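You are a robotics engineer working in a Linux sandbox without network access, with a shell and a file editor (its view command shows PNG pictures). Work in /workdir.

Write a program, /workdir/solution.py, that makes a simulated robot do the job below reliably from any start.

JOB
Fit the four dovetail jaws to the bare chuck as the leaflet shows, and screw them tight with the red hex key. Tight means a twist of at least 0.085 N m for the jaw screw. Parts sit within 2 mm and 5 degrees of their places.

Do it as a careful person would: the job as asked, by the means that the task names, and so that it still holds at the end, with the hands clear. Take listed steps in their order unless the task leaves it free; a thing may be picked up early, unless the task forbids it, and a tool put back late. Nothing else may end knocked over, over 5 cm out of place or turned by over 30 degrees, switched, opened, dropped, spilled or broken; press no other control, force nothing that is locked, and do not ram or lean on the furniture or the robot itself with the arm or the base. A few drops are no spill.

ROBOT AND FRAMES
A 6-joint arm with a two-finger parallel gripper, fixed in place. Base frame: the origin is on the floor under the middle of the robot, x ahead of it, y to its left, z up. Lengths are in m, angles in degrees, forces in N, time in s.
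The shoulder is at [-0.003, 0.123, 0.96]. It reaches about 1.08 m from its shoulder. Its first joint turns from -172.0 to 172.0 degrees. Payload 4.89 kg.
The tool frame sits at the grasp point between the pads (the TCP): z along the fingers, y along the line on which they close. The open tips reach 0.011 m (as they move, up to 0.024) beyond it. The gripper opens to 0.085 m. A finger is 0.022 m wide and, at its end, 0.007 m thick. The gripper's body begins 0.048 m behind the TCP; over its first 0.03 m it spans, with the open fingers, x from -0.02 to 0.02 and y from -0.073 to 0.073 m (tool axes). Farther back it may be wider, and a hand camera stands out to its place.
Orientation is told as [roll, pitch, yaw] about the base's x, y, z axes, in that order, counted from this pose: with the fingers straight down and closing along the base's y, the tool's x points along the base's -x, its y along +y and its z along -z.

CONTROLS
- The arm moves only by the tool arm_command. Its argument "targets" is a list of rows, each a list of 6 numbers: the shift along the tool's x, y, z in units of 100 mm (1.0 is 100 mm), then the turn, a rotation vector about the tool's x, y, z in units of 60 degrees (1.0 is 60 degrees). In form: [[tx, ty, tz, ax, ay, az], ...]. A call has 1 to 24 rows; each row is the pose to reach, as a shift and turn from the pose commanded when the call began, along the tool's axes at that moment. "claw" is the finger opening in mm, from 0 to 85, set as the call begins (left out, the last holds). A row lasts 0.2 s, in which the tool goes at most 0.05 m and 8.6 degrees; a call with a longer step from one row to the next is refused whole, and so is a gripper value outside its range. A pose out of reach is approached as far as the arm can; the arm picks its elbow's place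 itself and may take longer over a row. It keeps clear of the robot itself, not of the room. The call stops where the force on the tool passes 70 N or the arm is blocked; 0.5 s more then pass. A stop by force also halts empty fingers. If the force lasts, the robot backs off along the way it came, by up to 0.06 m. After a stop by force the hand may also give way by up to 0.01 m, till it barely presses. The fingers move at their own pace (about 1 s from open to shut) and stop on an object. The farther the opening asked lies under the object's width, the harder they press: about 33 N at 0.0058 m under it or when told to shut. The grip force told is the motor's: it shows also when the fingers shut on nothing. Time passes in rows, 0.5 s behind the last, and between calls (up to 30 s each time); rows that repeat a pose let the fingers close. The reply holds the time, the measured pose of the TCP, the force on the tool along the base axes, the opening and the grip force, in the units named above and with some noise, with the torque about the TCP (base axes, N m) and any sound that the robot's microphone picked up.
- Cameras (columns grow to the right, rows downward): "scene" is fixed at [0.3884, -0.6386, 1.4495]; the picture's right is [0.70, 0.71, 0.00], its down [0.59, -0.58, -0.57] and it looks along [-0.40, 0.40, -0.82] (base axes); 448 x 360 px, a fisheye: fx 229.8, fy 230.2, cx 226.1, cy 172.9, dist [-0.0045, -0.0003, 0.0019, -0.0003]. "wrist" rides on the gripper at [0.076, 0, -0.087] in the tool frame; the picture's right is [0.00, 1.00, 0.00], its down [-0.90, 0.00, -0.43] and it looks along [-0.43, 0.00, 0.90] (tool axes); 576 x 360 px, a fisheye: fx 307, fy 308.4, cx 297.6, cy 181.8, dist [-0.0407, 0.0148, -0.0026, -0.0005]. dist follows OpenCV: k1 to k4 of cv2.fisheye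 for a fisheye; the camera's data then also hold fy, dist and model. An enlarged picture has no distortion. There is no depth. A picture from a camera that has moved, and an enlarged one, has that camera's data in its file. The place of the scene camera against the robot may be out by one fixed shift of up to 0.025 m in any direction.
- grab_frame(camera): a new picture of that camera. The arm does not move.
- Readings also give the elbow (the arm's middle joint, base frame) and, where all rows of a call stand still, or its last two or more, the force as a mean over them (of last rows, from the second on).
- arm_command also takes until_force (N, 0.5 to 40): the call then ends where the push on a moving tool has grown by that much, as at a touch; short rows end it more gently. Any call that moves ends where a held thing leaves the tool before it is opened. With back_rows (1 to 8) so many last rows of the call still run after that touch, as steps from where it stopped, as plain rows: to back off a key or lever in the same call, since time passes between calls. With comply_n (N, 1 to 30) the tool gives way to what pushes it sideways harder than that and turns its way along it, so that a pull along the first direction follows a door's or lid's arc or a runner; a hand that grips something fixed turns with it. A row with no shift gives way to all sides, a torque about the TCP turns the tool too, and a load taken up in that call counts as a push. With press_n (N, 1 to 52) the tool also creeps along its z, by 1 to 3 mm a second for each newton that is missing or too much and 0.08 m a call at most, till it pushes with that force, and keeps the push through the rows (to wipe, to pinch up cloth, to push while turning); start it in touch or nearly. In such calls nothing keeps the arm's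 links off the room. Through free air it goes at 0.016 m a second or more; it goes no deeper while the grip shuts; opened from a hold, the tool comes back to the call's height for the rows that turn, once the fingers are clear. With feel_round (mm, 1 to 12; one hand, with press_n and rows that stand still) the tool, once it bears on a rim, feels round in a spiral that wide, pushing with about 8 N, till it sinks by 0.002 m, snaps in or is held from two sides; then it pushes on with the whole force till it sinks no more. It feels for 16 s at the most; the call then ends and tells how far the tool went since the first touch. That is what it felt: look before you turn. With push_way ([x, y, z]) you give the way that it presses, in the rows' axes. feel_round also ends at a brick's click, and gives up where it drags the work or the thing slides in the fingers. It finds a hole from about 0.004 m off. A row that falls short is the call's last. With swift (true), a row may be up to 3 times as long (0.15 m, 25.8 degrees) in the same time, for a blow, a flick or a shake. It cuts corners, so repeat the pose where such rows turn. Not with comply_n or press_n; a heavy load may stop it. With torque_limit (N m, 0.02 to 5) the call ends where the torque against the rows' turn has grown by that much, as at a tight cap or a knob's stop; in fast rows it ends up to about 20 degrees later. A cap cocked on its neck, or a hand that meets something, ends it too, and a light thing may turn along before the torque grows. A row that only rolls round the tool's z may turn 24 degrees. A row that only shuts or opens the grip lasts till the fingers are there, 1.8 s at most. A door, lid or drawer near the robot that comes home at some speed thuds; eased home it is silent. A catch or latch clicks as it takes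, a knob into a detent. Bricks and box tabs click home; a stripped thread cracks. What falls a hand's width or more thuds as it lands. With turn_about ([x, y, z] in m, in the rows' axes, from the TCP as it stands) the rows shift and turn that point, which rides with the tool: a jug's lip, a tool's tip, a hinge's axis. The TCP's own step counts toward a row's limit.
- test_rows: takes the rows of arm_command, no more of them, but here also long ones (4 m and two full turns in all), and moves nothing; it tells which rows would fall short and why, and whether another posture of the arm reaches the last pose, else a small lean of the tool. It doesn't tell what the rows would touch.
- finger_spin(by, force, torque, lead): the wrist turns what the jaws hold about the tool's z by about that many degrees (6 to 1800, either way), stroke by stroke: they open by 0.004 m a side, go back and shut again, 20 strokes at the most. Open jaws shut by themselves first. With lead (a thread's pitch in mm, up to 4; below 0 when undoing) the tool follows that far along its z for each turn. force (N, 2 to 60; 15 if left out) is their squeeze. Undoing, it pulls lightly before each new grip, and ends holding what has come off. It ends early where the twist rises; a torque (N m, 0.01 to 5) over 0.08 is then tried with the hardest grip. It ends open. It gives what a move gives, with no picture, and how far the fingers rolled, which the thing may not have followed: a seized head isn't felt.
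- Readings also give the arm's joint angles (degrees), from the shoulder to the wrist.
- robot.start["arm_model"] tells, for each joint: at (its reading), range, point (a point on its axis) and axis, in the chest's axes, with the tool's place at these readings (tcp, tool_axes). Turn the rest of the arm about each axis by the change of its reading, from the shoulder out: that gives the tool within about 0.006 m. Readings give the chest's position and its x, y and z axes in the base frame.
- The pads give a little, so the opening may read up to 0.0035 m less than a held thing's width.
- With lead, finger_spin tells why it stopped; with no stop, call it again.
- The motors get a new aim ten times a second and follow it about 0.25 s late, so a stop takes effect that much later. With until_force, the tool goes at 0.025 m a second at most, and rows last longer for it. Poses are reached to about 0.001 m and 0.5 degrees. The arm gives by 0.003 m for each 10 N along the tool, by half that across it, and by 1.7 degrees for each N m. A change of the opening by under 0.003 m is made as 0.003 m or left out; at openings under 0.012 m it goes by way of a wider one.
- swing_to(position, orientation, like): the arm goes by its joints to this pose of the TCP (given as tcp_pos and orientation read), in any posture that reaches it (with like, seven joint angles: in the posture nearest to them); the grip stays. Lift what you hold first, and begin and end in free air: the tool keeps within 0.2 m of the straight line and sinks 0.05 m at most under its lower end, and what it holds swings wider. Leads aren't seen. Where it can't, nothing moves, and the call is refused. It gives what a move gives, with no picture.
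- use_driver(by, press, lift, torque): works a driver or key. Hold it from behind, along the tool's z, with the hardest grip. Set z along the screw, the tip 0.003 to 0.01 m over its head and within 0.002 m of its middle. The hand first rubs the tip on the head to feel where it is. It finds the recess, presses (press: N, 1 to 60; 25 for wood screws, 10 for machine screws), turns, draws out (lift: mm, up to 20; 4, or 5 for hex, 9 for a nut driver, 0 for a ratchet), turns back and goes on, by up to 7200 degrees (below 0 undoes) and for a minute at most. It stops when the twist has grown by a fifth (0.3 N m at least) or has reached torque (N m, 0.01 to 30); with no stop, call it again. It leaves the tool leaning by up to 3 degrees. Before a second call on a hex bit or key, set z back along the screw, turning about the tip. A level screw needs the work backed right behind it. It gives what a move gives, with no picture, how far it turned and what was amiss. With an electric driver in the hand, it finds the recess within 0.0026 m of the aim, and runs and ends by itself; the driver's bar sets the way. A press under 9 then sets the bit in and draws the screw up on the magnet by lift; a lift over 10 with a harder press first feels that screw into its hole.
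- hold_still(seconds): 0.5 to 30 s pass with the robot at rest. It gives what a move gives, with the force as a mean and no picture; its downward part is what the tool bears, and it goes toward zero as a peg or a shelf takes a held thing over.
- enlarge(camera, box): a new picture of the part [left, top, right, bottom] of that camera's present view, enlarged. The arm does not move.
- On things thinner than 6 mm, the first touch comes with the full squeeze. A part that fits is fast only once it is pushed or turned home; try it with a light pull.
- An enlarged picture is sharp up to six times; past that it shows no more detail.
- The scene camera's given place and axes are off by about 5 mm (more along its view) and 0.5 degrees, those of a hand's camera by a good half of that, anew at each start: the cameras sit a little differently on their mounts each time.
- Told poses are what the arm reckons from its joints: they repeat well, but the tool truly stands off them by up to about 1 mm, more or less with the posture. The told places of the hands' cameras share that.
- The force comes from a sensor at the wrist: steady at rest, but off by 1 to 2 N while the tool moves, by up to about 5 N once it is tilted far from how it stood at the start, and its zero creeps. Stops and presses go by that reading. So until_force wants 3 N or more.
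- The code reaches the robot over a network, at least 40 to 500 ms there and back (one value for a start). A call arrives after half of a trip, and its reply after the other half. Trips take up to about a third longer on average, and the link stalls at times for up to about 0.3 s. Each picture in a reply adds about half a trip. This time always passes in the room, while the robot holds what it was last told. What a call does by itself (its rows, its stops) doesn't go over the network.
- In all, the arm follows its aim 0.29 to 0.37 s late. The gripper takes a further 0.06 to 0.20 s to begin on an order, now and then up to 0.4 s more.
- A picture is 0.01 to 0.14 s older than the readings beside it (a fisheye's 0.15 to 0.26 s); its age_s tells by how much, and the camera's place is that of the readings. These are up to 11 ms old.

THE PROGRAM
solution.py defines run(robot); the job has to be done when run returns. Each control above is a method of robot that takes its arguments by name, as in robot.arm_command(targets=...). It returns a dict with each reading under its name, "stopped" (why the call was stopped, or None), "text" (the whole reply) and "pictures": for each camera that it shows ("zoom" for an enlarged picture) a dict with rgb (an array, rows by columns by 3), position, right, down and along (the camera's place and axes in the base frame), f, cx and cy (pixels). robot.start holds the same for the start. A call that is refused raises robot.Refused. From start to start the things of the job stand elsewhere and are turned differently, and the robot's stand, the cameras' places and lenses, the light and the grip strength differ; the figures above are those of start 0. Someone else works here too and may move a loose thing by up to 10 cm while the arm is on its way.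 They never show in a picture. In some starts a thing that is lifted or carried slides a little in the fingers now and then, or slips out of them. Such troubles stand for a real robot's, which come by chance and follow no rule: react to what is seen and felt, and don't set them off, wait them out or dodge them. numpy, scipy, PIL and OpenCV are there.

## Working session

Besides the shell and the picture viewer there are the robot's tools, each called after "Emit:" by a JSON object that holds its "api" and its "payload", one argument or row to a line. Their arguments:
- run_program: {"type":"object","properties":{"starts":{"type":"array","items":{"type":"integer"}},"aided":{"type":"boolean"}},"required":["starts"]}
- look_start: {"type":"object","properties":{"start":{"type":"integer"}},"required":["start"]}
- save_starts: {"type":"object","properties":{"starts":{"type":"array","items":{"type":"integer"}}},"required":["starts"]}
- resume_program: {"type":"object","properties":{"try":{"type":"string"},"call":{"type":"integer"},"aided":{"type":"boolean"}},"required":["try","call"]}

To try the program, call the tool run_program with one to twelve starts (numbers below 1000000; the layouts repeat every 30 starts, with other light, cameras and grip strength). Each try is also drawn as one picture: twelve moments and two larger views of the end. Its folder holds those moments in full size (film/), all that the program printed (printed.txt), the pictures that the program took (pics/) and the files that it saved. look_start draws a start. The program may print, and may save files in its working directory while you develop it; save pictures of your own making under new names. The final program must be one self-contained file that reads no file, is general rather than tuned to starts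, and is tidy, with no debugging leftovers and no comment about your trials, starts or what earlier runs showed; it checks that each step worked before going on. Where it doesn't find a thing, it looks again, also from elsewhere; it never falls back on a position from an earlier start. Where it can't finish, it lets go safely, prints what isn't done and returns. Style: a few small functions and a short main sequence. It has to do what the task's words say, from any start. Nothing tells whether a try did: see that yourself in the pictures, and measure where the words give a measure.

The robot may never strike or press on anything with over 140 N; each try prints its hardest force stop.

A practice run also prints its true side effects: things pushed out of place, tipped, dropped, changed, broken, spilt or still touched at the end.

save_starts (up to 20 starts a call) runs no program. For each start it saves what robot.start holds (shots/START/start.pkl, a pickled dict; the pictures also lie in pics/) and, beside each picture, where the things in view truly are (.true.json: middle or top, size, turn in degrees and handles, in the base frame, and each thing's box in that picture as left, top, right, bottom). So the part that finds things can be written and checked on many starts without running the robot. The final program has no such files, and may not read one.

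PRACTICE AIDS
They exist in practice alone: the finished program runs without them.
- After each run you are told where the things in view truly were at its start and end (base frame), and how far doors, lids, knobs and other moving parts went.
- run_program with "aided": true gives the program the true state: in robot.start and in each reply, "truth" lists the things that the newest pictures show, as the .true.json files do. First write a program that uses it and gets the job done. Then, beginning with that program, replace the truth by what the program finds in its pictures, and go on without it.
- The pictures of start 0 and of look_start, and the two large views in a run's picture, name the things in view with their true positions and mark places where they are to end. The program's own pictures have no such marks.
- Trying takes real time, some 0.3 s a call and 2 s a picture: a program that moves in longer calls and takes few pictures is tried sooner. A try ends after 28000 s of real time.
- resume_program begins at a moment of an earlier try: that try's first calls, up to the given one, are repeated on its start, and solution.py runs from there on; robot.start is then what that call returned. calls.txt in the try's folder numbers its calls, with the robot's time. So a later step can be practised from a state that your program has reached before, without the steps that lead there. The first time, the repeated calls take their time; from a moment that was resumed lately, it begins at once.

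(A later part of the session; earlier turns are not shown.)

```bash
cd /workdir && ls && ls runs | tail -8 && cat mk.sh && wc -l src/*.py && cat src/a_vision.py
```

```text
mk.sh
my
pics
runs
shots
solution.py
src
src_v1
src_v2
src_v3
src_v4
start0
020_start48
021_start16
021_start31
021_start32
021_start35
021_start36
021_start37
022_start36
#!/bin/bash
cd /workdir; cat src/a_vision.py src/b_job.py src/z_debug.py $1 > solution.py; python3 -c "import ast;ast.parse(open('solution.py').read())"
  315 src/a_vision.py
  772 src/b_job.py
   64 src/z_debug.py
 1151 total
"""Fits the four dovetail jaws to the chuck, sets their screws and tightens them with the red hex key.

Poses are 4 x 4 matrices in the base frame; lengths are in m and angles in degrees.
"""
import contextlib
import itertools
from collections import namedtuple

import cv2
import numpy as np
from numpy.linalg import inv, norm
from scipy.ndimage import gaussian_filter1d
from scipy.optimize import least_squares
from scipy.spatial.distance import cdist
from scipy.spatial.transform import Rotation
from scipy.stats import theilslopes

MM = 0.001
BENCH_Z, RACK_Z, SLIDE_Z, KEY_Z = 0.740, 0.770, 0.818, 0.850   # heights of top faces
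CAMERA = (0.076, 0, -0.087)                      # in the tool frame
DOWN = np.diag([-1.0, 1, -1, 1])                 # fingers straight down
LOOK = 0.09                                      # a last look is taken from this far back
LEAN = 50                                        # the hand leans this far at most
Posture = namedtuple("Posture", "swing twist stretch joints")
Fit = namedtuple("Fit", "pose share camera_error")
Grasp = namedtuple("Grasp", "pose opening width cost direct")
Part = namedtuple("Part", "name solid mark colour outline tumbles grasps pinches")
Thing = namedtuple("Thing", "part pose")


class Mishap(Exception):
    """A step did not go as it should."""


class Defeat(Exception):
    """Trying again is of no use."""


# ---------------------------------------------------------------- geometry

def pose(x=0.0, y=0.0, z=0.0, roll=0.0, pitch=0.0, yaw=0.0):
    result = np.eye(4)
    result[:3, :3] = Rotation.from_euler("xyz", [roll, pitch, yaw], degrees=True).as_matrix()
    result[:3, 3] = x, y, z
    return result


def placed(frame, points):
    return np.asarray(points) @ frame[:3, :3].T + frame[:3, 3]


def raised(frame, height):
    return pose(z=height) @ frame


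def unit(vectors):
    return vectors / norm(vectors, axis=-1, keepdims=True)


def heading(vector):
    return np.degrees(np.arctan2(vector[1], vector[0]))


def tilt(frame):
    return np.degrees(np.arccos(np.clip(frame[2, 2], -1, 1)))


def tipped(frame, angle):
    """The frame, turned about its origin until it has this tilt."""
    axes = pose(*frame[:3, 3], yaw=heading(frame[:, 2]))
    return axes @ pose(pitch=angle - tilt(frame)) @ inv(axes) @ frame


def wrapped(angle, period=360):
    return (angle + period / 2) % period - period / 2


def gap(a, b):
    return norm(a[:2, 3] - b[:2, 3])


def distance(a, b):
    """How far apart two poses are, at the worst of a few points 0.05 m from the origin."""
    points = np.vstack([np.zeros(3), 0.05 * np.eye(3)])
    return norm(placed(a, points) - placed(b, points), axis=1).max()


def square(half, step):
    """A flat grid of points round the origin."""
    ticks = np.arange(-round(half / step), round(half / step) + 1) * step
    return np.stack(np.meshgrid(ticks, ticks, [0.0], indexing="ij"), -1)[:, :, 0]


# ---------------------------------------------------------------- shapes

class Solid:
    """A shape made of lofts, each a row of convex rings of corners (mm). It keeps its triangles
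    and points along its edges, with each edge's direction and the normals of its two faces."""

    def __init__(self, *lofts, spacing=1.5):
        triangles, samples = [], []
        for loft in lofts:
            corners = np.reshape(loft, (-1, 3)) * MM
            rings = np.arange(len(corners)).reshape(len(loft), -1)
            walls = [[a[i - 1], a[i], b[i], b[i - 1]] for a, b in zip(rings, rings[1:]) for i in range(len(a))]
            normals = {}
            for face in [rings[0][::-1], rings[-1], *walls]:
                normal = unit(np.cross(corners[face], np.roll(corners[face], -1, 0)).sum(0))
                normals.update({edge: normal for edge in zip(face, np.roll(face, -1))})
                triangles += [corners[[face[0], *pair]] for pair in zip(face[1:], face[2:])]
            for a, b in (edge for edge in normals if edge[0] < edge[1]):
                way = corners[b] - corners[a]
                count = max(1, round(norm(way) / MM / spacing))
                samples += [(corners[a] + way * (i + 0.5) / count, unit(way), normals[a, b], normals[b, a]) for i in range(count)]
        self.triangles, self.samples = np.array(triangles), np.array(samples)
        self.corners = np.unique(self.triangles.reshape(-1, 3), axis=0)
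        self.middle, self.size = (self.corners.min(0) + self.corners.max(0)) / 2, np.ptp(self.corners, axis=0).max()

    def lowest(self, place):
        return placed(place, self.corners)[:, 2].min()

    def edges(self, eye, creases):
        """The edge points in sight from the eye, their directions, and the way across them and outward."""
        points, ways, left, right = np.moveaxis(self.samples, 1, 0)
        facing = np.sign(np.sum(left * (eye - points), 1))
        shown = (facing * np.sum(right * (eye - points), 1) < 0) | creases & (np.sum(left * right, 1) < 0.7)
        points, ways = points[shown], (ways * facing[:, None])[shown]
        weights = (points - eye) @ inv(self.triangles - eye + 1e-9 * np.eye(3))
        shown = ~((weights > 1e-6).all(2) & (weights.sum(2) > 1.002)).any(0) & (norm(np.cross(ways, unit(eye - points)), axis=1) > 0.3)
        return points[shown], ways[shown], unit(np.cross(ways, eye - points))[shown]

    def shadow(self, place, sight, step, size):
        """Its silhouette on a square grid in the plane z = 0, seen along that line of sight."""
        points = placed(place, self.triangles)
        flat = (points - points[..., 2:] * sight / sight[2])[..., 1::-1] / step + size // 2
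        picture = np.zeros((size, size), np.uint8)
        for triangle in np.int32(flat * 16):
            cv2.fillConvexPoly(picture, triangle, 1, shift=4)
        return picture


def ring(radius, z, x=0.0, angles=range(0, 360, 20)):
    return [(x + radius * np.cos(a), radius * np.sin(a), z) for a in np.radians(angles)]


def prism(corners, bottom, top):
    return [[(x, y, z) for x, y, *_ in corners] for z in (bottom, top)]


def handle_loft():
    """A bar of 71 x 16 x 16 mm with rounded edges."""
    corners = np.array(ring(1, 0, 0, [quarter + angle for quarter in range(0, 360, 90) for angle in (1, 30, 60, 89)]))[:, :2]
    return [[(side * (31.3 + 4.2 * np.sin(bend)), y, z - 8) for y, z in 3.6 * np.sign(corners) + 4.2 * np.cos(bend) * corners]
            for side in (-1, 1) for bend in np.radians((0, 30, 60, 85)[::side])]


# A jaw's origin lies under it, on the axis of the chuck that it is fitted to; x points outward.
# The origins of the chuck, a screw and the key lie in the middle of their tops.
SLIDES = Solid(*(placed(pose(yaw=yaw), loft) for yaw in (0, 90, 180, 270) for loft in (
    prism([(13, -9), (46, -9), (46, 9), (13, 9)], -5, 0), [ring(2.7, 0.05, 39, range(0, 360, 45))])), [ring(11, -5)], spacing=3)
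SPAN = np.linspace(-43, 43, 9)
JAW_SHAPE = Solid(prism(ring(47.1, 0, 2.8, SPAN) + ring(17, 0, 2.8, (43, -43)), 3, 11.5),
                  *(prism([(19, 9.5 * side), (47.6, 9.5 * side), (38, 27.6 * side)], 0, 3) for side in (1, -1)),
                  np.swapaxes([ring(radius, z, 2.8, SPAN) for radius, z in ((22.6, 11.5), (27.2, 11.5), (27.6, 27.5), (18.3, 27.5))], 0, 1),
                  *([ring(radius, z, x, range(0, 360, 30))] for radius, z, x in ((3.25, 11.55, 39), (3.7, 2.95, 39), (3.7, 2.95, 25))))
SCREW_SHAPE = Solid([ring(radius, z) for radius, z in ((2.4, -18), (2.95, -17.3), (2.95, -6), (4.85, -6), (4.85, -0.6), (4.3, 0))], spacing=1)
KEY_SHAPE = Solid(handle_loft(), [ring(5.1, -38), ring(8, -16)], prism(ring(2.8, 0, 0, range(30, 390, 60)), -106, -38))
HANDLE = Solid(handle_loft(), [ring(5.1, -38), ring(8, -16)])
KEY_HOLE = Solid([ring(3.2, 0)])


# ---------------------------------------------------------------- seeing

# Weights on the logarithms of red, green and blue.
DARK, GREY, BLACK, RED = np.array([(-0.33, -0.34, -0.33), (-1, 0, 1), (-1.5, 0, 0.8), (1, -1, 0)])


def fingertip(opening):
    """How far the fingers reach beyond the TCP at this opening, both in mm."""
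    return np.interp(opening, (20, 40, 65, 85), (24.3, 22.5, 17.8, 11))


class View:
    """A picture of the wrist camera; error is how the camera truly sits on its mount."""

    def __init__(self, picture, tool, opening, error):
        self.lens, self.tool, self.opening = picture, tool, opening
        self.image = np.log(cv2.GaussianBlur(picture["rgb"].astype(np.float32), (0, 0), 0.8) + 10)
        self.mount(error)

    def mount(self, error):
        self.pose = self.tool @ pose(*CAMERA) @ error
        self.pose[:3, :3] = self.pose[:3, :3] @ self.tool[:3, :3].T @ np.transpose([self.lens[key] for key in ("right", "down", "along")])

    def unhidden(self, points):
        """Which of these points lie in the picture and not behind the hand."""
        u, v = pixels(self.lens, placed(inv(self.pose), points))
        height, width = self.image.shape[:2]
        x, y, z = np.moveaxis(placed(inv(self.tool), points) - CAMERA, -1, 0) / MM
        x, z = np.maximum(-x, 1e-3), np.maximum(z, 1e-3)
        enters, leaves = 63 / x, np.minimum(np.minimum(88 / x, (88.7 + fingertip(self.opening)) / z), 1)
        hidden = (enters < leaves) & (abs(y) * leaves > self.opening / 2 + 0.6) | (z < 0.8 * x) & (abs(y) > 0.1 * x)
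        return (u > 0) & (u < width - 1) & (v > 0) & (v < height - 1) & ~hidden

    def colours(self, points):
        """Log colours at a 2-D array of points."""
        u, v = pixels(self.lens, placed(inv(self.pose), points))
        return cv2.remap(self.image, np.float32(u), np.float32(v), cv2.INTER_LINEAR, None, cv2.BORDER_REPLICATE)


def pixels(lens, points):
    x, y, z = np.moveaxis(points, -1, 0)
    scale = 1 / np.maximum(z, 1e-6)
    if lens.get("model") == "fisheye":
        radius = np.hypot(x, y) + 1e-9
        angle = np.arctan2(radius, z)
        scale = angle * np.polyval([*lens["dist"][::-1], 1], angle ** 2) / radius
    return lens["cx"] + lens["f"] * x * scale, lens["cy"] + lens.get("fy", lens["f"]) * y * scale


def spot(view, frame, half, solid, colour, places, count=1):
    """Slides a solid's silhouettes, in each of these places, over the frame's plane.
    Gives the best matches as (correlation, pose)."""
    step, sight = solid.size / (40 if half < 0.1 else 22), -placed(inv(frame), view.pose[:3, 3])
    grid, size, scores = square(half + solid.size, step), 2 * round(solid.size / step) + 1, []
    image, seen = np.float32(view.colours(placed(frame, grid)) @ colour), np.float32(view.unhidden(placed(frame, grid)))
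    for place in places:
        inside = solid.shadow(place, sight, step, size)
        mask = np.float32(cv2.distanceTransform(1 - inside, cv2.DIST_L2, 3) < size / 12)
        mask /= mask.sum()
        share = np.sum(mask * inside)
        mean, power, cover, match = (cv2.filter2D(layer, -1, np.float32(kernel)) for layer, kernel in (
            (image, mask), (image ** 2, mask), (seen, mask), (image, mask * (inside - share) / np.sqrt(share - share ** 2))))
        scores.append(match / np.sqrt(abs(power - mean ** 2) + 0.06 ** 2) * (cover > 0.8))
    best, found = np.max(scores, 0) * (abs(grid).max(2) < half), []
    for _ in range(count):
        at = np.unravel_index(best.argmax(), best.shape)
        found.append((best[at], frame @ pose(*grid[at]) @ places[np.argmax([score[at] for score in scores])]))
        best[norm(grid - grid[at], axis=-1) < solid.size / 2] = 0
    return found


def turned(place, angles):
    return [pose(yaw=angle) @ place for angle in angles]


def trace(view, thing, solid, colour, reach):
    """Searches across a solid's edges. Gives their points and directions, the camera's rays to the
    edges found, and how many were looked for. With a colour, only the silhouette counts."""
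    points, ways, normals = solid.edges(placed(inv(thing), view.pose[:3, 3]), colour is None)
    across = np.arange(-reach, reach, 0.05 * MM)
    lines = placed(thing, points[:, None] + across[:, None] * normals[:, None])
    slope = gaussian_filter1d(view.colours(lines), 2.5, axis=1, order=1) * 8
    strength = norm(slope @ np.transpose([DARK, 1.5 * GREY, RED]), axis=2) if colour is None else -slope @ colour
    at = (strength * np.exp(-0.5 * (across / reach) ** 2)).argmax(1)
    seen = view.unhidden(placed(thing, points))
    good = seen & (strength.max(1) > 0.04)
    return points[good], ways[good], placed(inv(view.pose), lines[np.arange(len(at)), at][good]), seen.sum()


def refine(views, solid, guess, slack, reaches=None, axes=np.eye(4), colour=None):
    """Fits a solid to the pictures. Slack: how far it may be off along the axes (mm) and about them and,
    with six more, the camera. Gives the pose, the share of its edges that were found and the camera's error."""
    slack = np.pad(slack, (0, 12 - len(slack))) * np.tile([MM, MM, MM, 1, 1, 1], 2)
    pivot = pose(*placed(guess, solid.middle) - axes[:3, 3]) @ axes

    def state(free):
        values = slack.copy()
        values[slack > 0] *= free
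        error = pose(*values[6:])
        for view in views if slack[6] else ():
            view.mount(error)
        return pivot @ pose(*values[:6]) @ inv(pivot) @ guess, error

    def misses(free):
        thing, result = state(free)[0], []
        for view, (points, ways, rays, _) in zip(views, found):
            camera = inv(thing) @ view.pose
            result.append(np.sum((points - camera[:3, 3]) * unit(np.cross(rays @ camera[:3, :3].T, ways)), 1) / MM)
        return np.concatenate(result)

    free = np.zeros(np.count_nonzero(slack))
    for reach in reaches or (4, 3, 2, 1.3, 0.8)[2 * (solid.size < 0.03):]:
        thing = state(free)[0]
        found = [trace(view, thing, solid, colour, reach * MM) for view in views]
        free = least_squares(lambda f: np.append(reach / 2 * np.arctan(misses(f) * 2 / reach), f), free, xtol=1e-3, ftol=1e-3).x
    thing, error = state(free)
    return Fit(thing, np.sum(abs(misses(free)) < 0.35) / max(10, sum(result[3] for result in found)), error)


def tumbles(solid, tilts, spins):
    """Poses with the solid's middle at the origin, tilted every way and spun about its own axis."""
    return [pose(pitch=tilt, yaw=yaw) @ pose(yaw=spin) @ pose(*-solid.middle) for tilt in tilts for spin in spins
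            for yaw in np.linspace(0, 360, round(22 * np.sin(np.radians(tilt))) + 1, endpoint=False)]


def sighting(views, point, half, part, places):
    """Matches a part's silhouettes near a point in each view. Gives the mean correlation and where the sights cross."""
    matches = [spot(view, pose(*point), half, part.mark, part.colour, places)[0] for view in views]
    eyes = np.array([view.pose[:3, 3] for view in views])
    sights = unit(np.array([placed(match, part.mark.middle) for _, match in matches]) - eyes)
    across = np.eye(3) - sights[:, :, None] * sights[:, None]
    return np.mean([score for score, _ in matches]), np.linalg.solve(across.sum(0), np.einsum("nij,nj->i", across, eyes))


def study(views, points, part):
    """Fits a part that may lie any way near one of the points to views from several sides."""
    size, some = part.mark.size, part.tumbles[::len(part.tumbles) // 50]
    _, point = max((sighting(views, point, 0.008 + size / 4, part, some) for point in points), key=lambda match: match[0])
    _, point = sighting(views, point, size / 4, part, some)
    ranked = sorted(((*sighting(views, point, size / 6, part, [place]), place) for place in part.tumbles), key=lambda match: -match[0])
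    fits = [refine(views, part.solid, pose(*centre) @ place, (5, 5, 5, 15, 15, 15), (6, 4, 3, 2, 1.3, 0.8, 0.8)[2 * (size < 0.03):],
                   colour=part.outline) for _, centre, place in ranked[:12]]
    dbg("study", part.name, ranked[0][0], [round(f.share, 2) for f in fits])  #D
    return max(fits, key=lambda fit: fit.share)
```

```bash
cd /workdir && sed -n 1,520p src/b_job.py
```

```text
def middle(thing):
    return placed(thing.pose, thing.part.solid.middle)


def upright(place):
    return tilt(place) < 10


def read(view, guess, reach=0.02, turns=range(-12, 13, 6)):
    """A thing that rests like the guess, within reach of it and turned by one of the turns, or None."""
    part = guess.part
    centre = pose(*placed(guess.pose, part.mark.middle))
    score, best = spot(view, centre, reach, part.mark, part.colour, turned(inv(centre) @ guess.pose, [0] if part is SCREW else turns))[0]
    fit = refine([view], part.mark, best, (5, 5, 0, 0, 0, 10 * (part is not SCREW)), colour=part.outline)
    dbg("read", part.name, score, fit.share, fit.pose)  #D
    return Thing(part, fit.pose) if fit.share > 0.55 and score > 0.55 * (part is SCREW) else None


# ---------------------------------------------------------------- parts and how to hold them

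def jaw_grasps():
    """Across the wall or by the wall's ends; only an upright hand across the wall fits between the other jaws."""
    for (turn, opening, width), lean in itertools.product(((90, 24, 12.7), (-90, 24, 12.7), (0, 50, 37), (180, 50, 37)), range(-32, 33, 8)):
        tips = pose(0.0238, 0, 0.0145 + 0.011 * np.sin(np.radians(abs(lean))), yaw=turn) @ DOWN @ pose(pitch=lean)
        yield Grasp(tips @ pose(z=-0.0243), opening, width, abs(lean) / 8 + opening / 24, lean == 0 and opening == 24)


# A pinch is a point on a part (mm), the line along which the pads may close there, and the width between them.
# In a screw's usual grasp the pads sit outward of it, to pass the jaw's wall.
X, Y, Z = np.eye(3)
JAW = Part("jaw", JAW_SHAPE, JAW_SHAPE, GREY, None, tumbles(JAW_SHAPE, (0, 22, 45, 68, 90, 115, 141, 160, 180), range(0, 360, 24)), list(jaw_grasps()),
           [((23.8, 0, 20), X, 12.7), ((22.9, 0, 22), Y, 37), ((37.2, 0, 7), Y, 64.2), ((36, 20, 6), Z, 11.5), ((36, -20, 6), Z, 11.5)])
SCREW = Part("screw", SCREW_SHAPE, SCREW_SHAPE, BLACK, DARK, tumbles(SCREW_SHAPE, (60, 78, 100, 120, 180), [0]),
             [Grasp(pose(0.005, 0, 0.019, yaw=turn) @ DOWN, 20, 9.7, 0, True) for turn in (180, 0)],
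             [((0, 0, z), np.array(line), width) for z, width in ((-3, 9.7), (-13, 5.5)) for line in ring(1, 0, 0, range(0, 180, 30))]
             + [((0, 0, -9), Z, 18)])
KEY = Part("key", KEY_SHAPE, HANDLE, RED, None, tumbles(HANDLE, (70, 90, 110, 180), range(0, 180, 20)),
           [Grasp(pose(z=-0.012, yaw=turn) @ DOWN, 30, 15.6, 0, True) for turn in (0, 180)],
           [((0, 0, -8), X, 71), ((0, 0, -8), Y, 15.6), ((22, 0, -8), Z, 15.6), ((-22, 0, -8), Z, 15.6)])


def pinch_grasps(thing):
    """Grasps for a thing that has fallen over or is hard to reach, each with the pose that the level pads give it."""
    for point, line, width in thing.part.pinches:
        line = thing.pose[:3, :3] @ line
        frame = pose(*placed(thing.pose, np.array(point) * MM), yaw=heading(line))
        place = frame @ pose(pitch=np.degrees(np.arcsin(0.999 * line[2]))) @ inv(frame) @ thing.pose
        for turn, lean, offset, depth in itertools.product((90, -90), range(-LEAN, LEAN + 1, 10), (-9, -6, 0, 6, 9), (3.5, 6)):
            tips = inv(place) @ frame @ pose(yaw=turn) @ DOWN @ pose(pitch=lean) @ pose(offset * MM, 0, depth * MM)
            x, y, z = placed(inv(tips), thing.part.solid.samples[:, 0]).T / MM
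            in_the_way = (abs(x) < 12) & (abs(y) > width / 2 + 1.5) & (z < 1) | (x > -40) & (z < -65)
            if abs(line[2]) < 0.5 and not in_the_way.any():
                slant = tilt(tips @ DOWN)
                cost = slant / 10 + 4 * (slant > LEAN) + (lean / 30) ** 2 + abs(offset) / 6 - depth / 2 + 3 * abs(line[2]) + 15
                yield place, Grasp(tips @ pose(z=-fingertip(width) * MM), min(85, width + 12), width, cost, False)


def grasps(thing):
    """All grasps on a thing, each with the pose that the thing then has."""
    if upright(thing.pose):
        yield from ((thing.pose @ pose(yaw=spin), grasp) for grasp in thing.part.grasps for spin in (0, 180)[:1 + (thing.part is SCREW)])
    if thing.part is JAW or not upright(thing.pose):
        yield from pinch_grasps(thing)


# ---------------------------------------------------------------- moving

def posture(tool):
    """The arm's heading, the angle of its last joint, its stretch from the shoulder and where its wrist joints lie."""
    wrist, shoulder = placed(tool, (0, 0, -0.242)), (0.06, 0, 0.96)
    swing = heading(wrist - shoulder) - np.degrees(np.arcsin(0.133 / max(0.133, norm((wrist - shoulder)[:2]))))
    side = pose(yaw=swing)[:3, 1]
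    outward = unit(np.cross(tool[:3, 2], side))
    joints = [wrist, wrist - 0.1 * outward, wrist - 0.1 * outward - 0.133 * side]
    return Posture(swing, heading((-outward @ tool[:3, 0], outward @ tool[:3, 1])), norm(joints[2] - shoulder), joints)


def hand_balls(opening):
    """Balls (x, y, z, radius) that cover the hand, in the tool frame."""
    balls, half, tip = [(0, 0, -75, 38), (0, 0, -120, 40), (0, 0, -170, 45), (76, 0, -100, 30), (40, 0, -110, 30)], opening / 2, fingertip(opening - 12)
    for side in (-1, 1):
        balls += [(x, side * (half + 3.5), tip - 5.3, 5) for x in (-7, 7)] + [(x, side * (half + y), tip, 0) for x in (-11, 11) for y in (0, 7)]
        balls += [(0, side * (half + 8), tip - 26, 12), (0, side * (half + 18), -25, 16), (0, side * 45, -55, 22)]
    return np.array(balls) * MM


class Hand:
    """The arm, the fingers and the wrist camera. The load is the thing held, in the tool frame."""

    def __init__(self, robot):
        self.robot, self.camera_error = robot, np.eye(4)
        self.load = self.grasp = None
        self.note(robot.start)
        self.first = self.look()

    def note(self, reply):
        self.pose = pose(*reply["tcp_pos"], *reply["orientation"]) @ DOWN
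        self.width, self.force = reply["grip_width"] / MM, norm(reply["wrist_force"])
        if self.load and self.width < self.grasp.width / 2:
            name, self.load = self.load.part.name, None
            raise Mishap(f"the {name} slipped out of the fingers")
        return reply["stopped"]

    def send(self, steps, **options):
        rows = [[*step[:3, 3] * 10, *Rotation.from_matrix(step[:3, :3]).as_rotvec(degrees=True) / 60] for step in steps]
        return self.note(self.robot.arm_command(targets=np.array(rows).tolist(), **options))

    def path(self, goal):
        """Steps along the straight line to the goal that turn the way the last joint can go."""
        start, end = posture(self.pose), posture(goal)
        turn, shift = end.twist - end.swing - start.twist + start.swing, inv(self.pose) @ goal
        lean = Rotation.from_matrix((shift @ pose(yaw=-turn))[:3, :3]).as_rotvec()
        count = int(max(norm(shift[:3, 3]) / 0.04, (abs(turn) + np.degrees(norm(lean))) / 8)) + 1
        for share in np.arange(1, count + 1) / count:
            step = pose(*shift[:3, 3] * share, yaw=turn * share)
            step[:3, :3] = Rotation.from_rotvec(lean * share).as_matrix() @ step[:3, :3]
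            yield step

    def move(self, goal, within=0.004, **options):
        """Goes to the goal through free air."""
        for _ in range(4):
            start, steps = self.pose, list(self.path(goal))[:20]
            stopped = self.send(steps + steps[-1:], **options)
            if stopped or self.force > 12:
                self.send([next(self.path(start))])
                raise Mishap(stopped or "the hand met something")
            if distance(self.pose, goal) < within:
                return
        raise Mishap("the arm fell short")

    def miss(self, goal):
        """The way, in the tool frame, from the fingertips or the foot of the load to where the goal has them."""
        point = (0, 0, 0.024)
        if self.load:
            solid = self.load.part.solid
            point = placed(self.load.pose, (*solid.middle[:2], solid.corners[:, 2].min()))
        return placed(inv(self.pose) @ goal, point) - point

    def above(self, goal):
        return -self.pose[2, :3] @ self.miss(goal)

    def shift(self, way, **options):
        count = int(norm(way) / 0.02) + 1
        return self.send([pose(*way * min(1, row / count)) for row in range(1, count + 2)], **options)

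    def aim(self, goal, **options):
        """Goes to the goal as exactly as the arm can."""
        self.move(goal, **options)
        for _ in range(3):
            if norm(self.miss(goal)) > 0.25 * MM:
                self.shift(self.miss(goal))

    def touch(self, goal, force=4):
        """Goes gently towards the goal; tells whether something was in the way."""
        return bool(self.shift(self.miss(goal), until_force=force))

    def lift(self, height):
        stopped = self.shift(self.pose[2, :3] * height)
        if stopped:
            raise Mishap(stopped)

    def press(self, force, **options):
        self.send([np.eye(4)] * 4, press_n=force, push_way=(-self.pose[2, :3]).tolist(), **options)

    def grip(self, opening):
        self.send([np.eye(4)], claw=opening)

    def release(self):
        """Opens the fingers and draws them back."""
        self.load = None
        self.grip(self.grasp.opening - 3)
        self.shift(np.array([0, 0, -0.05]))

    def look(self, at=None, half=0.05):
        """The whole picture, or an enlargement of what lies within half of a point."""
        if at is None:
            return View(self.robot.grab_frame(camera="wrist")["pictures"]["wrist"], self.pose, self.width, self.camera_error)
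        first = self.first
        point = placed(inv(first.pose) @ first.tool @ inv(self.pose), at[:3])
        reach = np.clip(half / norm(point) * first.lens["f"], 48, 180)
        u, v = np.clip(pixels(first.lens, point), reach, np.array(first.image.shape[1::-1]) - reach)
        box = [int(u - reach), int(v - reach), int(u + reach), int(v + reach)]
        return View(self.robot.enlarge(camera="wrist", box=box)["pictures"]["zoom"], self.pose, self.width, self.camera_error)

    def look_at(self, thing):
        return self.look(placed(thing.pose, thing.part.mark.middle), 0.012 + 0.55 * thing.part.mark.size)

    def measure(self):
        """Sees how the load sits, for it may slide or turn between the pads; tells whether it was clearly seen."""
        part, held = self.load
        view, pads = self.look_at(Thing(part, self.pose @ held)), self.pose @ pose(z=0.015)
        margin, fits = 0.04 if part is JAW else 0.15, []
        for sag, slide, turn, twist in itertools.product((0, 4, 8)[:2 + (part is not SCREW)], (0, -4, 4), (0, -5, 5), (0, -6, 6)[:1 + 2 * (part is JAW)]):
            if not fits or fits[0].share < 0.8:
                guess = raised(pads @ pose(slide * MM, pitch=turn, yaw=twist) @ inv(pads) @ self.pose @ held, -sag * MM)
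                fits.append(refine([view], part.solid, guess, (3, 0.5, 3, 0.5, 4, 4 * (part is JAW)), axes=self.pose, colour=part.outline))
        fit = max(fits, key=lambda fit: fit.share + margin * (fit is fits[0]))
        clear = fit.share > (0.6 if part is JAW else 0.7)
        dbg("measure", part.name, [round(f.share, 2) for f in (fits[0], fit)], inv(self.pose) @ fit.pose @ self.grasp.pose)  #D
        if clear:
            self.load = Thing(part, inv(self.pose) @ fit.pose)
        return clear

    def holding_at(self, goal):
        """The tool pose that has the load at the goal."""
        return goal @ inv(self.load.pose)


# ---------------------------------------------------------------- the workplace

def chuck_in(hand, view):
    """The chuck's pose, with x away from the robot, if the view shows its cross of dark slides."""
    for score, guess in spot(view, pose(*hand.pose[:2, 3], SLIDE_Z), 0.8, SLIDES, DARK, turned(pose(), range(0, 90, 6)), 2):
        if score > 0.5:
            close = hand.look(guess[:3, 3], 0.08)
            _, guess = spot(close, guess, 0.02, SLIDES, DARK, turned(pose(), range(-6, 7, 2)))[0]
            chuck, share, _ = refine([close], SLIDES, guess, (5, 5, 0, 0, 0, 3), colour=DARK)
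            dbg("find_chuck", score, share, chuck)  #D
            if share > 0.5:
                return chuck @ pose(yaw=90 * round((heading(chuck[:, 3]) - heading(chuck[:, 0])) / 90))


def find_chuck(hand):
    """Looks round from above; while the chuck is not in sight, goes on to whatever looks most like the red key."""
    place, keys = hand.pose[:2, 3], []
    for _ in range(4):
        for pitch, yaw in ((0, 0), (-20, 0), (-20, -35), (-20, 35), (-20, 70)):
            hand.move(pose(*place, 1.32, 0, pitch, yaw) @ DOWN @ pose(z=0.12), claw=85)
            view = hand.look()
            chuck = chuck_in(hand, view)
            if chuck is not None:
                return chuck
            keys += spot(view, pose(*place, KEY_Z), 0.8, HANDLE, RED, turned(pose(), range(0, 180, 12)), 2)
        _, key = max(keys, key=lambda match: match[0])
        keys = [(score - (gap(other, key) < 0.1), other) for score, other in keys]
        place = unit(key[:2, 3]) * np.clip(norm(key[:2, 3]) - 0.1, 0.55, 0.75)
    raise Mishap("the chuck is not to be seen")


def calibrate(hand, chuck):
    """Measures the chuck, and with it how the camera sits on the hand, from five sides."""
    views = []
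    for x, y, z, yaw in ((-0.04, 0.06, 0.15, 0), (-0.04, -0.06, 0.15, 0), (0, 0, 0.06, 0), (0, 0, 0.06, -90), (0, 0, 0.06, 90)):
        hand.move(chuck @ pose(x, y, z, yaw=yaw) @ DOWN)
        views.append(hand.look(chuck[:3, 3], 0.07))
        if len(views) == 1:
            chuck = spot(views[0], chuck, 0.03, SLIDES, DARK, turned(pose(), range(-4, 5)))[0][1]
    chuck, share, hand.camera_error = refine(views, SLIDES, chuck, (5, 5, 0, 0, 0, 3, 3, 3, 4, 0.4, 0.4, 0.4), (9, 6, 4, 2.5, 1.5, 1, 0.8))
    dbg("calibrate", share, chuck, hand.camera_error)  #D
    if share < 0.55:
        raise Mishap("the chuck could not be measured")
    return chuck


class Seat:
    """A jaw's place on the chuck, and how far the work on it has come."""

    def __init__(self, name, place):
        self.name, self.place, self.jaw = name, place, None
        self.tried = self.screwed = self.tight = False

    def screw(self, height=0.021):
        """The screw's pose with its top at this height over the jaw's foot."""
        return self.jaw @ pose(0.039, 0, height)


class Bench:
    """What stands round the chuck. Its frame lies on the bench under the chuck; the rack's lies at the
    mouth of the key's hole, with y along the rack."""

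    def __init__(self, hand, chuck):
        self.hand, self.frame = hand, raised(chuck, BENCH_Z - SLIDE_Z)
        self.seats = [Seat(name, chuck @ pose(z=-0.003, yaw=yaw)) for name, yaw in (("right", -90), ("left", 90), ("far", 0), ("near", 180))]
        self.things, self.failed_grasps, self.vacated, self.rack, self.pulled = [], [], [], None, 0.0
        self.left, self.leaflet = 0.2, (0, 0.2)
        self.measure_limits(self.overview())

    def overview(self, x=0.0, y=0.03):
        self.travel(self.frame @ pose(x, y, 0.36) @ DOWN)
        if self.hand.width < 80:
            self.hand.grip(85)
        return self.hand.look()

    def measure_limits(self, view):
        """Finds the bench's edge by the wall, and the foot of the leaflet."""
        grid = square(0.34, 0.004)
        x, y = grid[:, 0, 0], grid[0, :, 1]
        colours = view.colours(placed(self.frame, grid))
        across = np.median(colours[abs(x) < 0.16], 0)
        self.left = y[(norm(across - gaussian_filter1d(across, 4, axis=0), axis=1) * (y > 0.12)).argmax()] - 0.004
        wood = abs(colours @ GREY - np.median(across @ GREY)) < 0.25
        feet = x[np.cumsum(wood[:, abs(y) < 0.1] - 0.2, 0).argmax(0)]
        self.leaflet = theilslopes(feet, y[abs(y) < 0.1])[:2]
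        dbg("limits", self.left, self.leaflet)  #D

    def bushes(self):
        return [self.rack @ pose(0, 0.0535 + 0.046 * index, 0.013, yaw=90) for index in (3, 2, 1, 0)]

    def guesses(self, view, part):
        """Where an overview suggests that things of this part stand."""
        if part is SCREW:
            return self.bushes() if self.rack is not None else []
        if part is KEY:
            matches = spot(view, raised(self.frame, KEY_Z - BENCH_Z), 0.33, HANDLE, RED, turned(pose(), range(0, 180, 6)), 2)
        else:
            matches = spot(view, self.frame @ pose(-0.04, 0.04), 0.3, part.mark, GREY, turned(pose(-0.0325), range(0, 360, 15)), 10)
        return [guess for score, guess in matches if score > 0.5 and self.on_bench(placed(guess, part.mark.middle))]

    def on_bench(self, point):
        x, y, _ = placed(inv(self.frame), point)
        return np.hypot(x, y) > 0.06 and x < np.polyval(self.leaflet, y) + 0.03 and -0.26 < y < self.left

    def is_new(self, thing):
        return all(norm(middle(thing) - middle(other)) > min(0.02, 0.6 * thing.part.solid.size) for other in self.found(thing.part))

    def found(self, part):
        return [thing for thing in self.things if thing.part is part]

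    def missing(self, part):
        loose = 1 if part is KEY else sum(seat.jaw is None if part is JAW else not seat.screwed for seat in self.seats)
        return loose > len(self.found(part))

    def search(self, view, part):
        """Adds the things of this part that an overview shows."""
        for guess in (Thing(part, place) for place in self.guesses(view, part)):
            if self.missing(part) and self.is_new(guess):
                thing = read(self.hand.look_at(guess), guess, 0.015, range(0, 360, 6) if part is JAW else range(-12, 13, 6))
                if thing and self.is_new(thing):
                    self.add(thing)

    def hunt(self, views, part):
        """Looks closely at whatever else in the overviews could be a fallen thing of this part."""
        plane, places, studied = self.frame @ pose(-0.04, 0, 0.008), part.tumbles[::len(part.tumbles) // 40], []
        matches = [(score, placed(guess, part.mark.middle), view.pose[:3, 3]) for view in views
                   for score, guess in spot(view, plane, 0.28, part.mark, part.colour, places, 25) if score > 0.4]
        for _, point, eye in sorted(matches, key=lambda match: -match[0]):
            known = [(placed(thing.pose, thing.part.mark.middle), thing.part.mark.size / 2) for thing in self.things]
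            known += [(placed(self.frame, (0, 0, 0.06)), 0.05)] + [(other, 0.008 + part.mark.size / 3) for other in studied]
            unexplained = all(norm(np.cross(unit(point - eye), centre - eye)) > radius for centre, radius in known)
            if self.missing(part) and len(studied) < 12 and self.on_bench(point) and unexplained:
                studied.append(point)
                points = np.linspace(point, point + 0.03 * (eye - point) / (eye - point)[2], 3)
                place, share, _ = study(self.close_views(points[1], 0.03 + 0.8 * part.mark.size), points, part)
                thing = Thing(part, raised(place, max(0, BENCH_Z - part.solid.lowest(place))))
                dbg("hunt", part.name, point, share, place, tilt(place), part.solid.lowest(place))  #D
                if share > 0.48 and -0.006 < part.solid.lowest(place) - BENCH_Z < 0.04 and self.is_new(thing):
                    self.add(thing)

    def close_views(self, point, half):
        """Pictures of a point from the three sides where the chuck is least in the way."""
        tools = [self.inward(pose(*point, yaw=heading(point) + turn) @ DOWN, 0.92) for turn in range(-150, 151, 60)]
        tools = sorted(tools, key=lambda tool: (abs(posture(tool).twist) > 165) - gap(tool @ pose(*CAMERA), self.frame))[:3]
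        views = []
        for tool in sorted(tools, key=lambda tool: posture(tool).twist):
            self.travel(tool)
            views.append(self.hand.look(point, half))
        return views

    def add(self, thing):
        if thing.part is KEY and upright(thing.pose) and (self.rack is None or gap(self.rack, thing.pose) > 0.015):
            self.rack = thing.pose @ pose(z=RACK_Z - KEY_Z, yaw=180 * (thing.pose[:3, 1] @ self.frame[:3, 0] > 0))
        self.things.append(thing)

    def survey(self, wanted):
        """Looks from more and more places until the key, the loose jaws and the wanted part are all found."""
        self.things, views, parts = [], [], (KEY, JAW, SCREW)[:2 + (wanted is SCREW)]
        for place in ((0, 0.03), (-0.18, 0.03), (-0.1, 0.14), (0, -0.12), (-0.2, -0.1)):
            if any(map(self.missing, parts)):
                views.append(self.overview(*place))
                for part in filter(self.missing, parts):
                    self.search(views[-1], part)
        for part in filter(self.missing, parts):
            self.hunt(views, part)

    def find_hole(self):
        """Measures where the key's hole is; a key in the hand hangs just over it."""
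        self.travel(min((raised(self.rack, 0.136) @ grasp.pose for grasp in KEY.grasps), key=lambda tool: abs(posture(tool).twist)))
        score, hole = spot(self.hand.look(self.rack[:3, 3], 0.025), self.rack, 0.012, KEY_HOLE, DARK, [pose()])[0]
        dbg("key hole", score, inv(self.rack) @ hole)  #D
        if score > 0.6:
            self.rack = hole

    def clearance(self, centres, radii, but=None):
        """The least distance of some balls from the wall, the leaflet and all that stands on the bench."""
        x, y, z = placed(inv(self.frame), centres).T
        gaps = [self.left + 0.02 - y, np.polyval(self.leaflet, y) + 0.36 * z - x, np.maximum(y + 0.25, z - 0.045), np.maximum(y + 0.27, z - 0.08),
                np.max([abs(x) - 0.056, abs(y) - 0.076, z - 0.011], 0)]
        gaps += [np.maximum(np.hypot(x, y) - radius, z - top) for radius, top in ((0.052, 0.09), (0.032, 0.103))]
        if self.rack is not None:
            x, y, z = placed(inv(self.rack), centres).T
            gaps.append(np.max([abs(x) - 0.032, abs(y - 0.1) - 0.122, z + 0.001 - 0.014 * any(seat.jaw is None for seat in self.seats)], 0))
        gaps += [cdist(centres, placed(thing.pose, thing.part.solid.samples[::4, 0])).min(1) for thing in self.things if thing is not but]
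        return np.min(np.array(gaps) - radii)

    def awkwardness(self, tool, opening, but=None):
        """0 for a pose with room to spare, growing as it nears a limit; infinite past one."""
        arm, balls = posture(tool), hand_balls(opening)
        centres, radii = np.vstack([placed(tool, balls[:, :3]), arm.joints]), np.append(balls[:, 3], [0.06] * 3)
        spare = 0.812 - max(arm.stretch, posture(raised(tool, 0.05)).stretch, posture(raised(tool, 0.11)).stretch - 0.005)
        if spare < 0 or abs(arm.twist) > 160 or min(centres[:, 2] - radii) < BENCH_Z - 0.0005:
            return np.inf
        room = min(self.clearance(centres - back * tool[:3, 2], radii, but) for back in (0, LOOK / 4, LOOK))
        return np.inf if room < 0 else 10 * max(0, 1 - room / 0.015) ** 2 + 5 * max(0, 1 - spare / 0.015) ** 2 + abs(arm.twist) / 300

    def inward(self, tool, height):
        """The nearest place above this pose where the hand, pointing straight down, can turn freely."""
        x, y, z = placed(inv(self.frame), tool[:3, 3])
        x, y = min(x, np.polyval(self.leaflet, y) - 0.07), min(y, self.left - 0.1)
        result = tipped(tool, 180)
        result[:3, 3] = placed(self.frame, (x, y, max(z, height - BENCH_Z)))
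        result[:2, 3] *= min(1, 0.9 / norm(result[:2, 3]))
        return result

    def carry_low(self, goal):
        """Takes a jaw towards the goal without rising, as far as the way is free; tells whether that is all the way."""
        start, end = self.inward(self.hand.pose, 0), self.inward(goal, 0)
        way = np.linspace(start[:3, 3], (*end[:2, 3], start[2, 3]), 30)
        free = list(itertools.takewhile(lambda point: self.clearance(point[None], 0.047) > 0, way))
        if free and gap(self.hand.pose, goal) > 0.02:
            end[:3, 3] = free[-1]
            for stop in (start, end):
                if distance(self.hand.pose, stop) > 0.008:
                    self.hand.move(stop, 0.02)
        return len(free) == len(way)

    def travel(self, goal, **options):
        """Goes up, across above all that stands on the bench, and down to the goal."""
        hand, part = self.hand, self.hand.load and self.hand.load.part
        if part is JAW and self.carry_low(goal):
            return hand.move(goal)
        height = 0.965 if part is KEY else 0.905
        here, there = (raised(end, np.clip(height - end[2, 3], 0, 0.1)) for end in (hand.pose, goal))
        for stop in (here, self.inward(here, height), self.inward(there, height), there):
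            if min(distance(here, there), distance(stop, hand.pose), distance(stop, goal)) > 0.008:
                hand.move(stop, 0.02)
        hand.move(goal, **options)


# ---------------------------------------------------------------- picking and placing

def suits(grasp, goal):
    return grasp.direct and abs(posture(goal @ grasp.pose).twist) < 150


def choose(bench, part, goal):
    """The easiest way to take a thing of the part to the goal: its cost, the thing, the thing's pose and the grasp."""
    plans = []
    for thing in bench.found(part):
        for place, grasp in grasps(thing):
            failures = sum(distance(place @ grasp.pose, failed) < 0.012 for failed in bench.failed_grasps)
            cost = bench.awkwardness(place @ grasp.pose, grasp.opening, thing) + grasp.cost + 3 * (not suits(grasp, goal)) + 2 * failures
            plans.append((cost, thing, place, grasp))
    return min(plans, key=lambda plan: plan[0], default=(np.inf, None, None, None))


def last_look(bench, thing):
    """The exact pose of an upright thing under the hand; a look from the side shows how the key leans."""
    hand = bench.hand
    view = hand.look_at(thing)
    seen = read(view, thing, 0.012)
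    if seen is None:
        raise Mishap(f"the {thing.part.name} is not where it was")
    if thing.part is not KEY:
        return seen.pose
    hand.move(min((hand.pose @ pose(yaw=turn) for turn in (70, -70)), key=lambda tool: bench.awkwardness(tool, 45)))
    return refine([view, hand.look(middle(seen), 0.06)], KEY_SHAPE, seen.pose, (3, 3, 1, 3, 3, 3)).pose


def grab(hand, part, place, grasp):
    """Closes the fingers on a thing just ahead of them, lifts it and sees how it sits."""
    hand.aim(place @ grasp.pose @ pose(z=-0.03), claw=grasp.opening)
    if hand.touch(place @ grasp.pose, 8) and norm(hand.miss(place @ grasp.pose)) > 0.003:
        raise Mishap("the fingers met something")
    hand.grip(0)
    hand.grasp = grasp
    if abs(hand.width - grasp.width) > 3:
        hand.release()
        raise Mishap(f"the fingers did not close on the {part.name}")
    centring = pose(y=-placed(inv(hand.pose) @ place, grasp.pose[:3, 3])[1])
    hand.load = Thing(part, centring @ inv(hand.pose) @ place)
    hand.lift(0.055)
    hand.measure()


def take(bench, thing, place, grasp):
    """Goes to a thing on the bench and lifts it."""
    hand, part = bench.hand, thing.part
    bench.things = [other for other in bench.things if other is not thing]
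    bench.failed_grasps.append(place @ grasp.pose)
    if part is KEY and not grasp.direct:
        bench.find_hole()
    hand.grip(min(85, grasp.opening + 15))
    bench.travel(place @ grasp.pose @ pose(z=-LOOK))
    if upright(thing.pose):
        place = last_look(bench, Thing(part, place))
        bench.vacated += [inv(bench.rack) @ place] if part is SCREW else []
    grab(hand, part, place, grasp)
    bench.failed_grasps.pop()


def fetch(bench, part, goal):
    """Takes a thing of the part in a grasp that suits the goal, setting it down to grasp it anew if need be."""
    for _ in range(6):
        for _ in range(2):
            if not bench.found(part):
                bench.survey(part)
        if not bench.found(part):
            raise Defeat(f"a {part.name} is nowhere to be seen")
        cost, thing, place, grasp = choose(bench, part, goal)
        dbg("plan", part.name, cost, *([] if thing is None else [thing.pose, place @ grasp.pose, grasp.opening, tilt(grasp.pose @ DOWN)]))  #D
        if cost < np.inf:
            take(bench, thing, place, grasp)
            if suits(grasp, goal):
                return
            put_away(bench, goal)
        elif part is not JAW and bench.pulled < 0.04 and any(upright(thing.pose) for thing in bench.found(part)):
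            slide_rack(bench, 0.025)
        else:
            break
```

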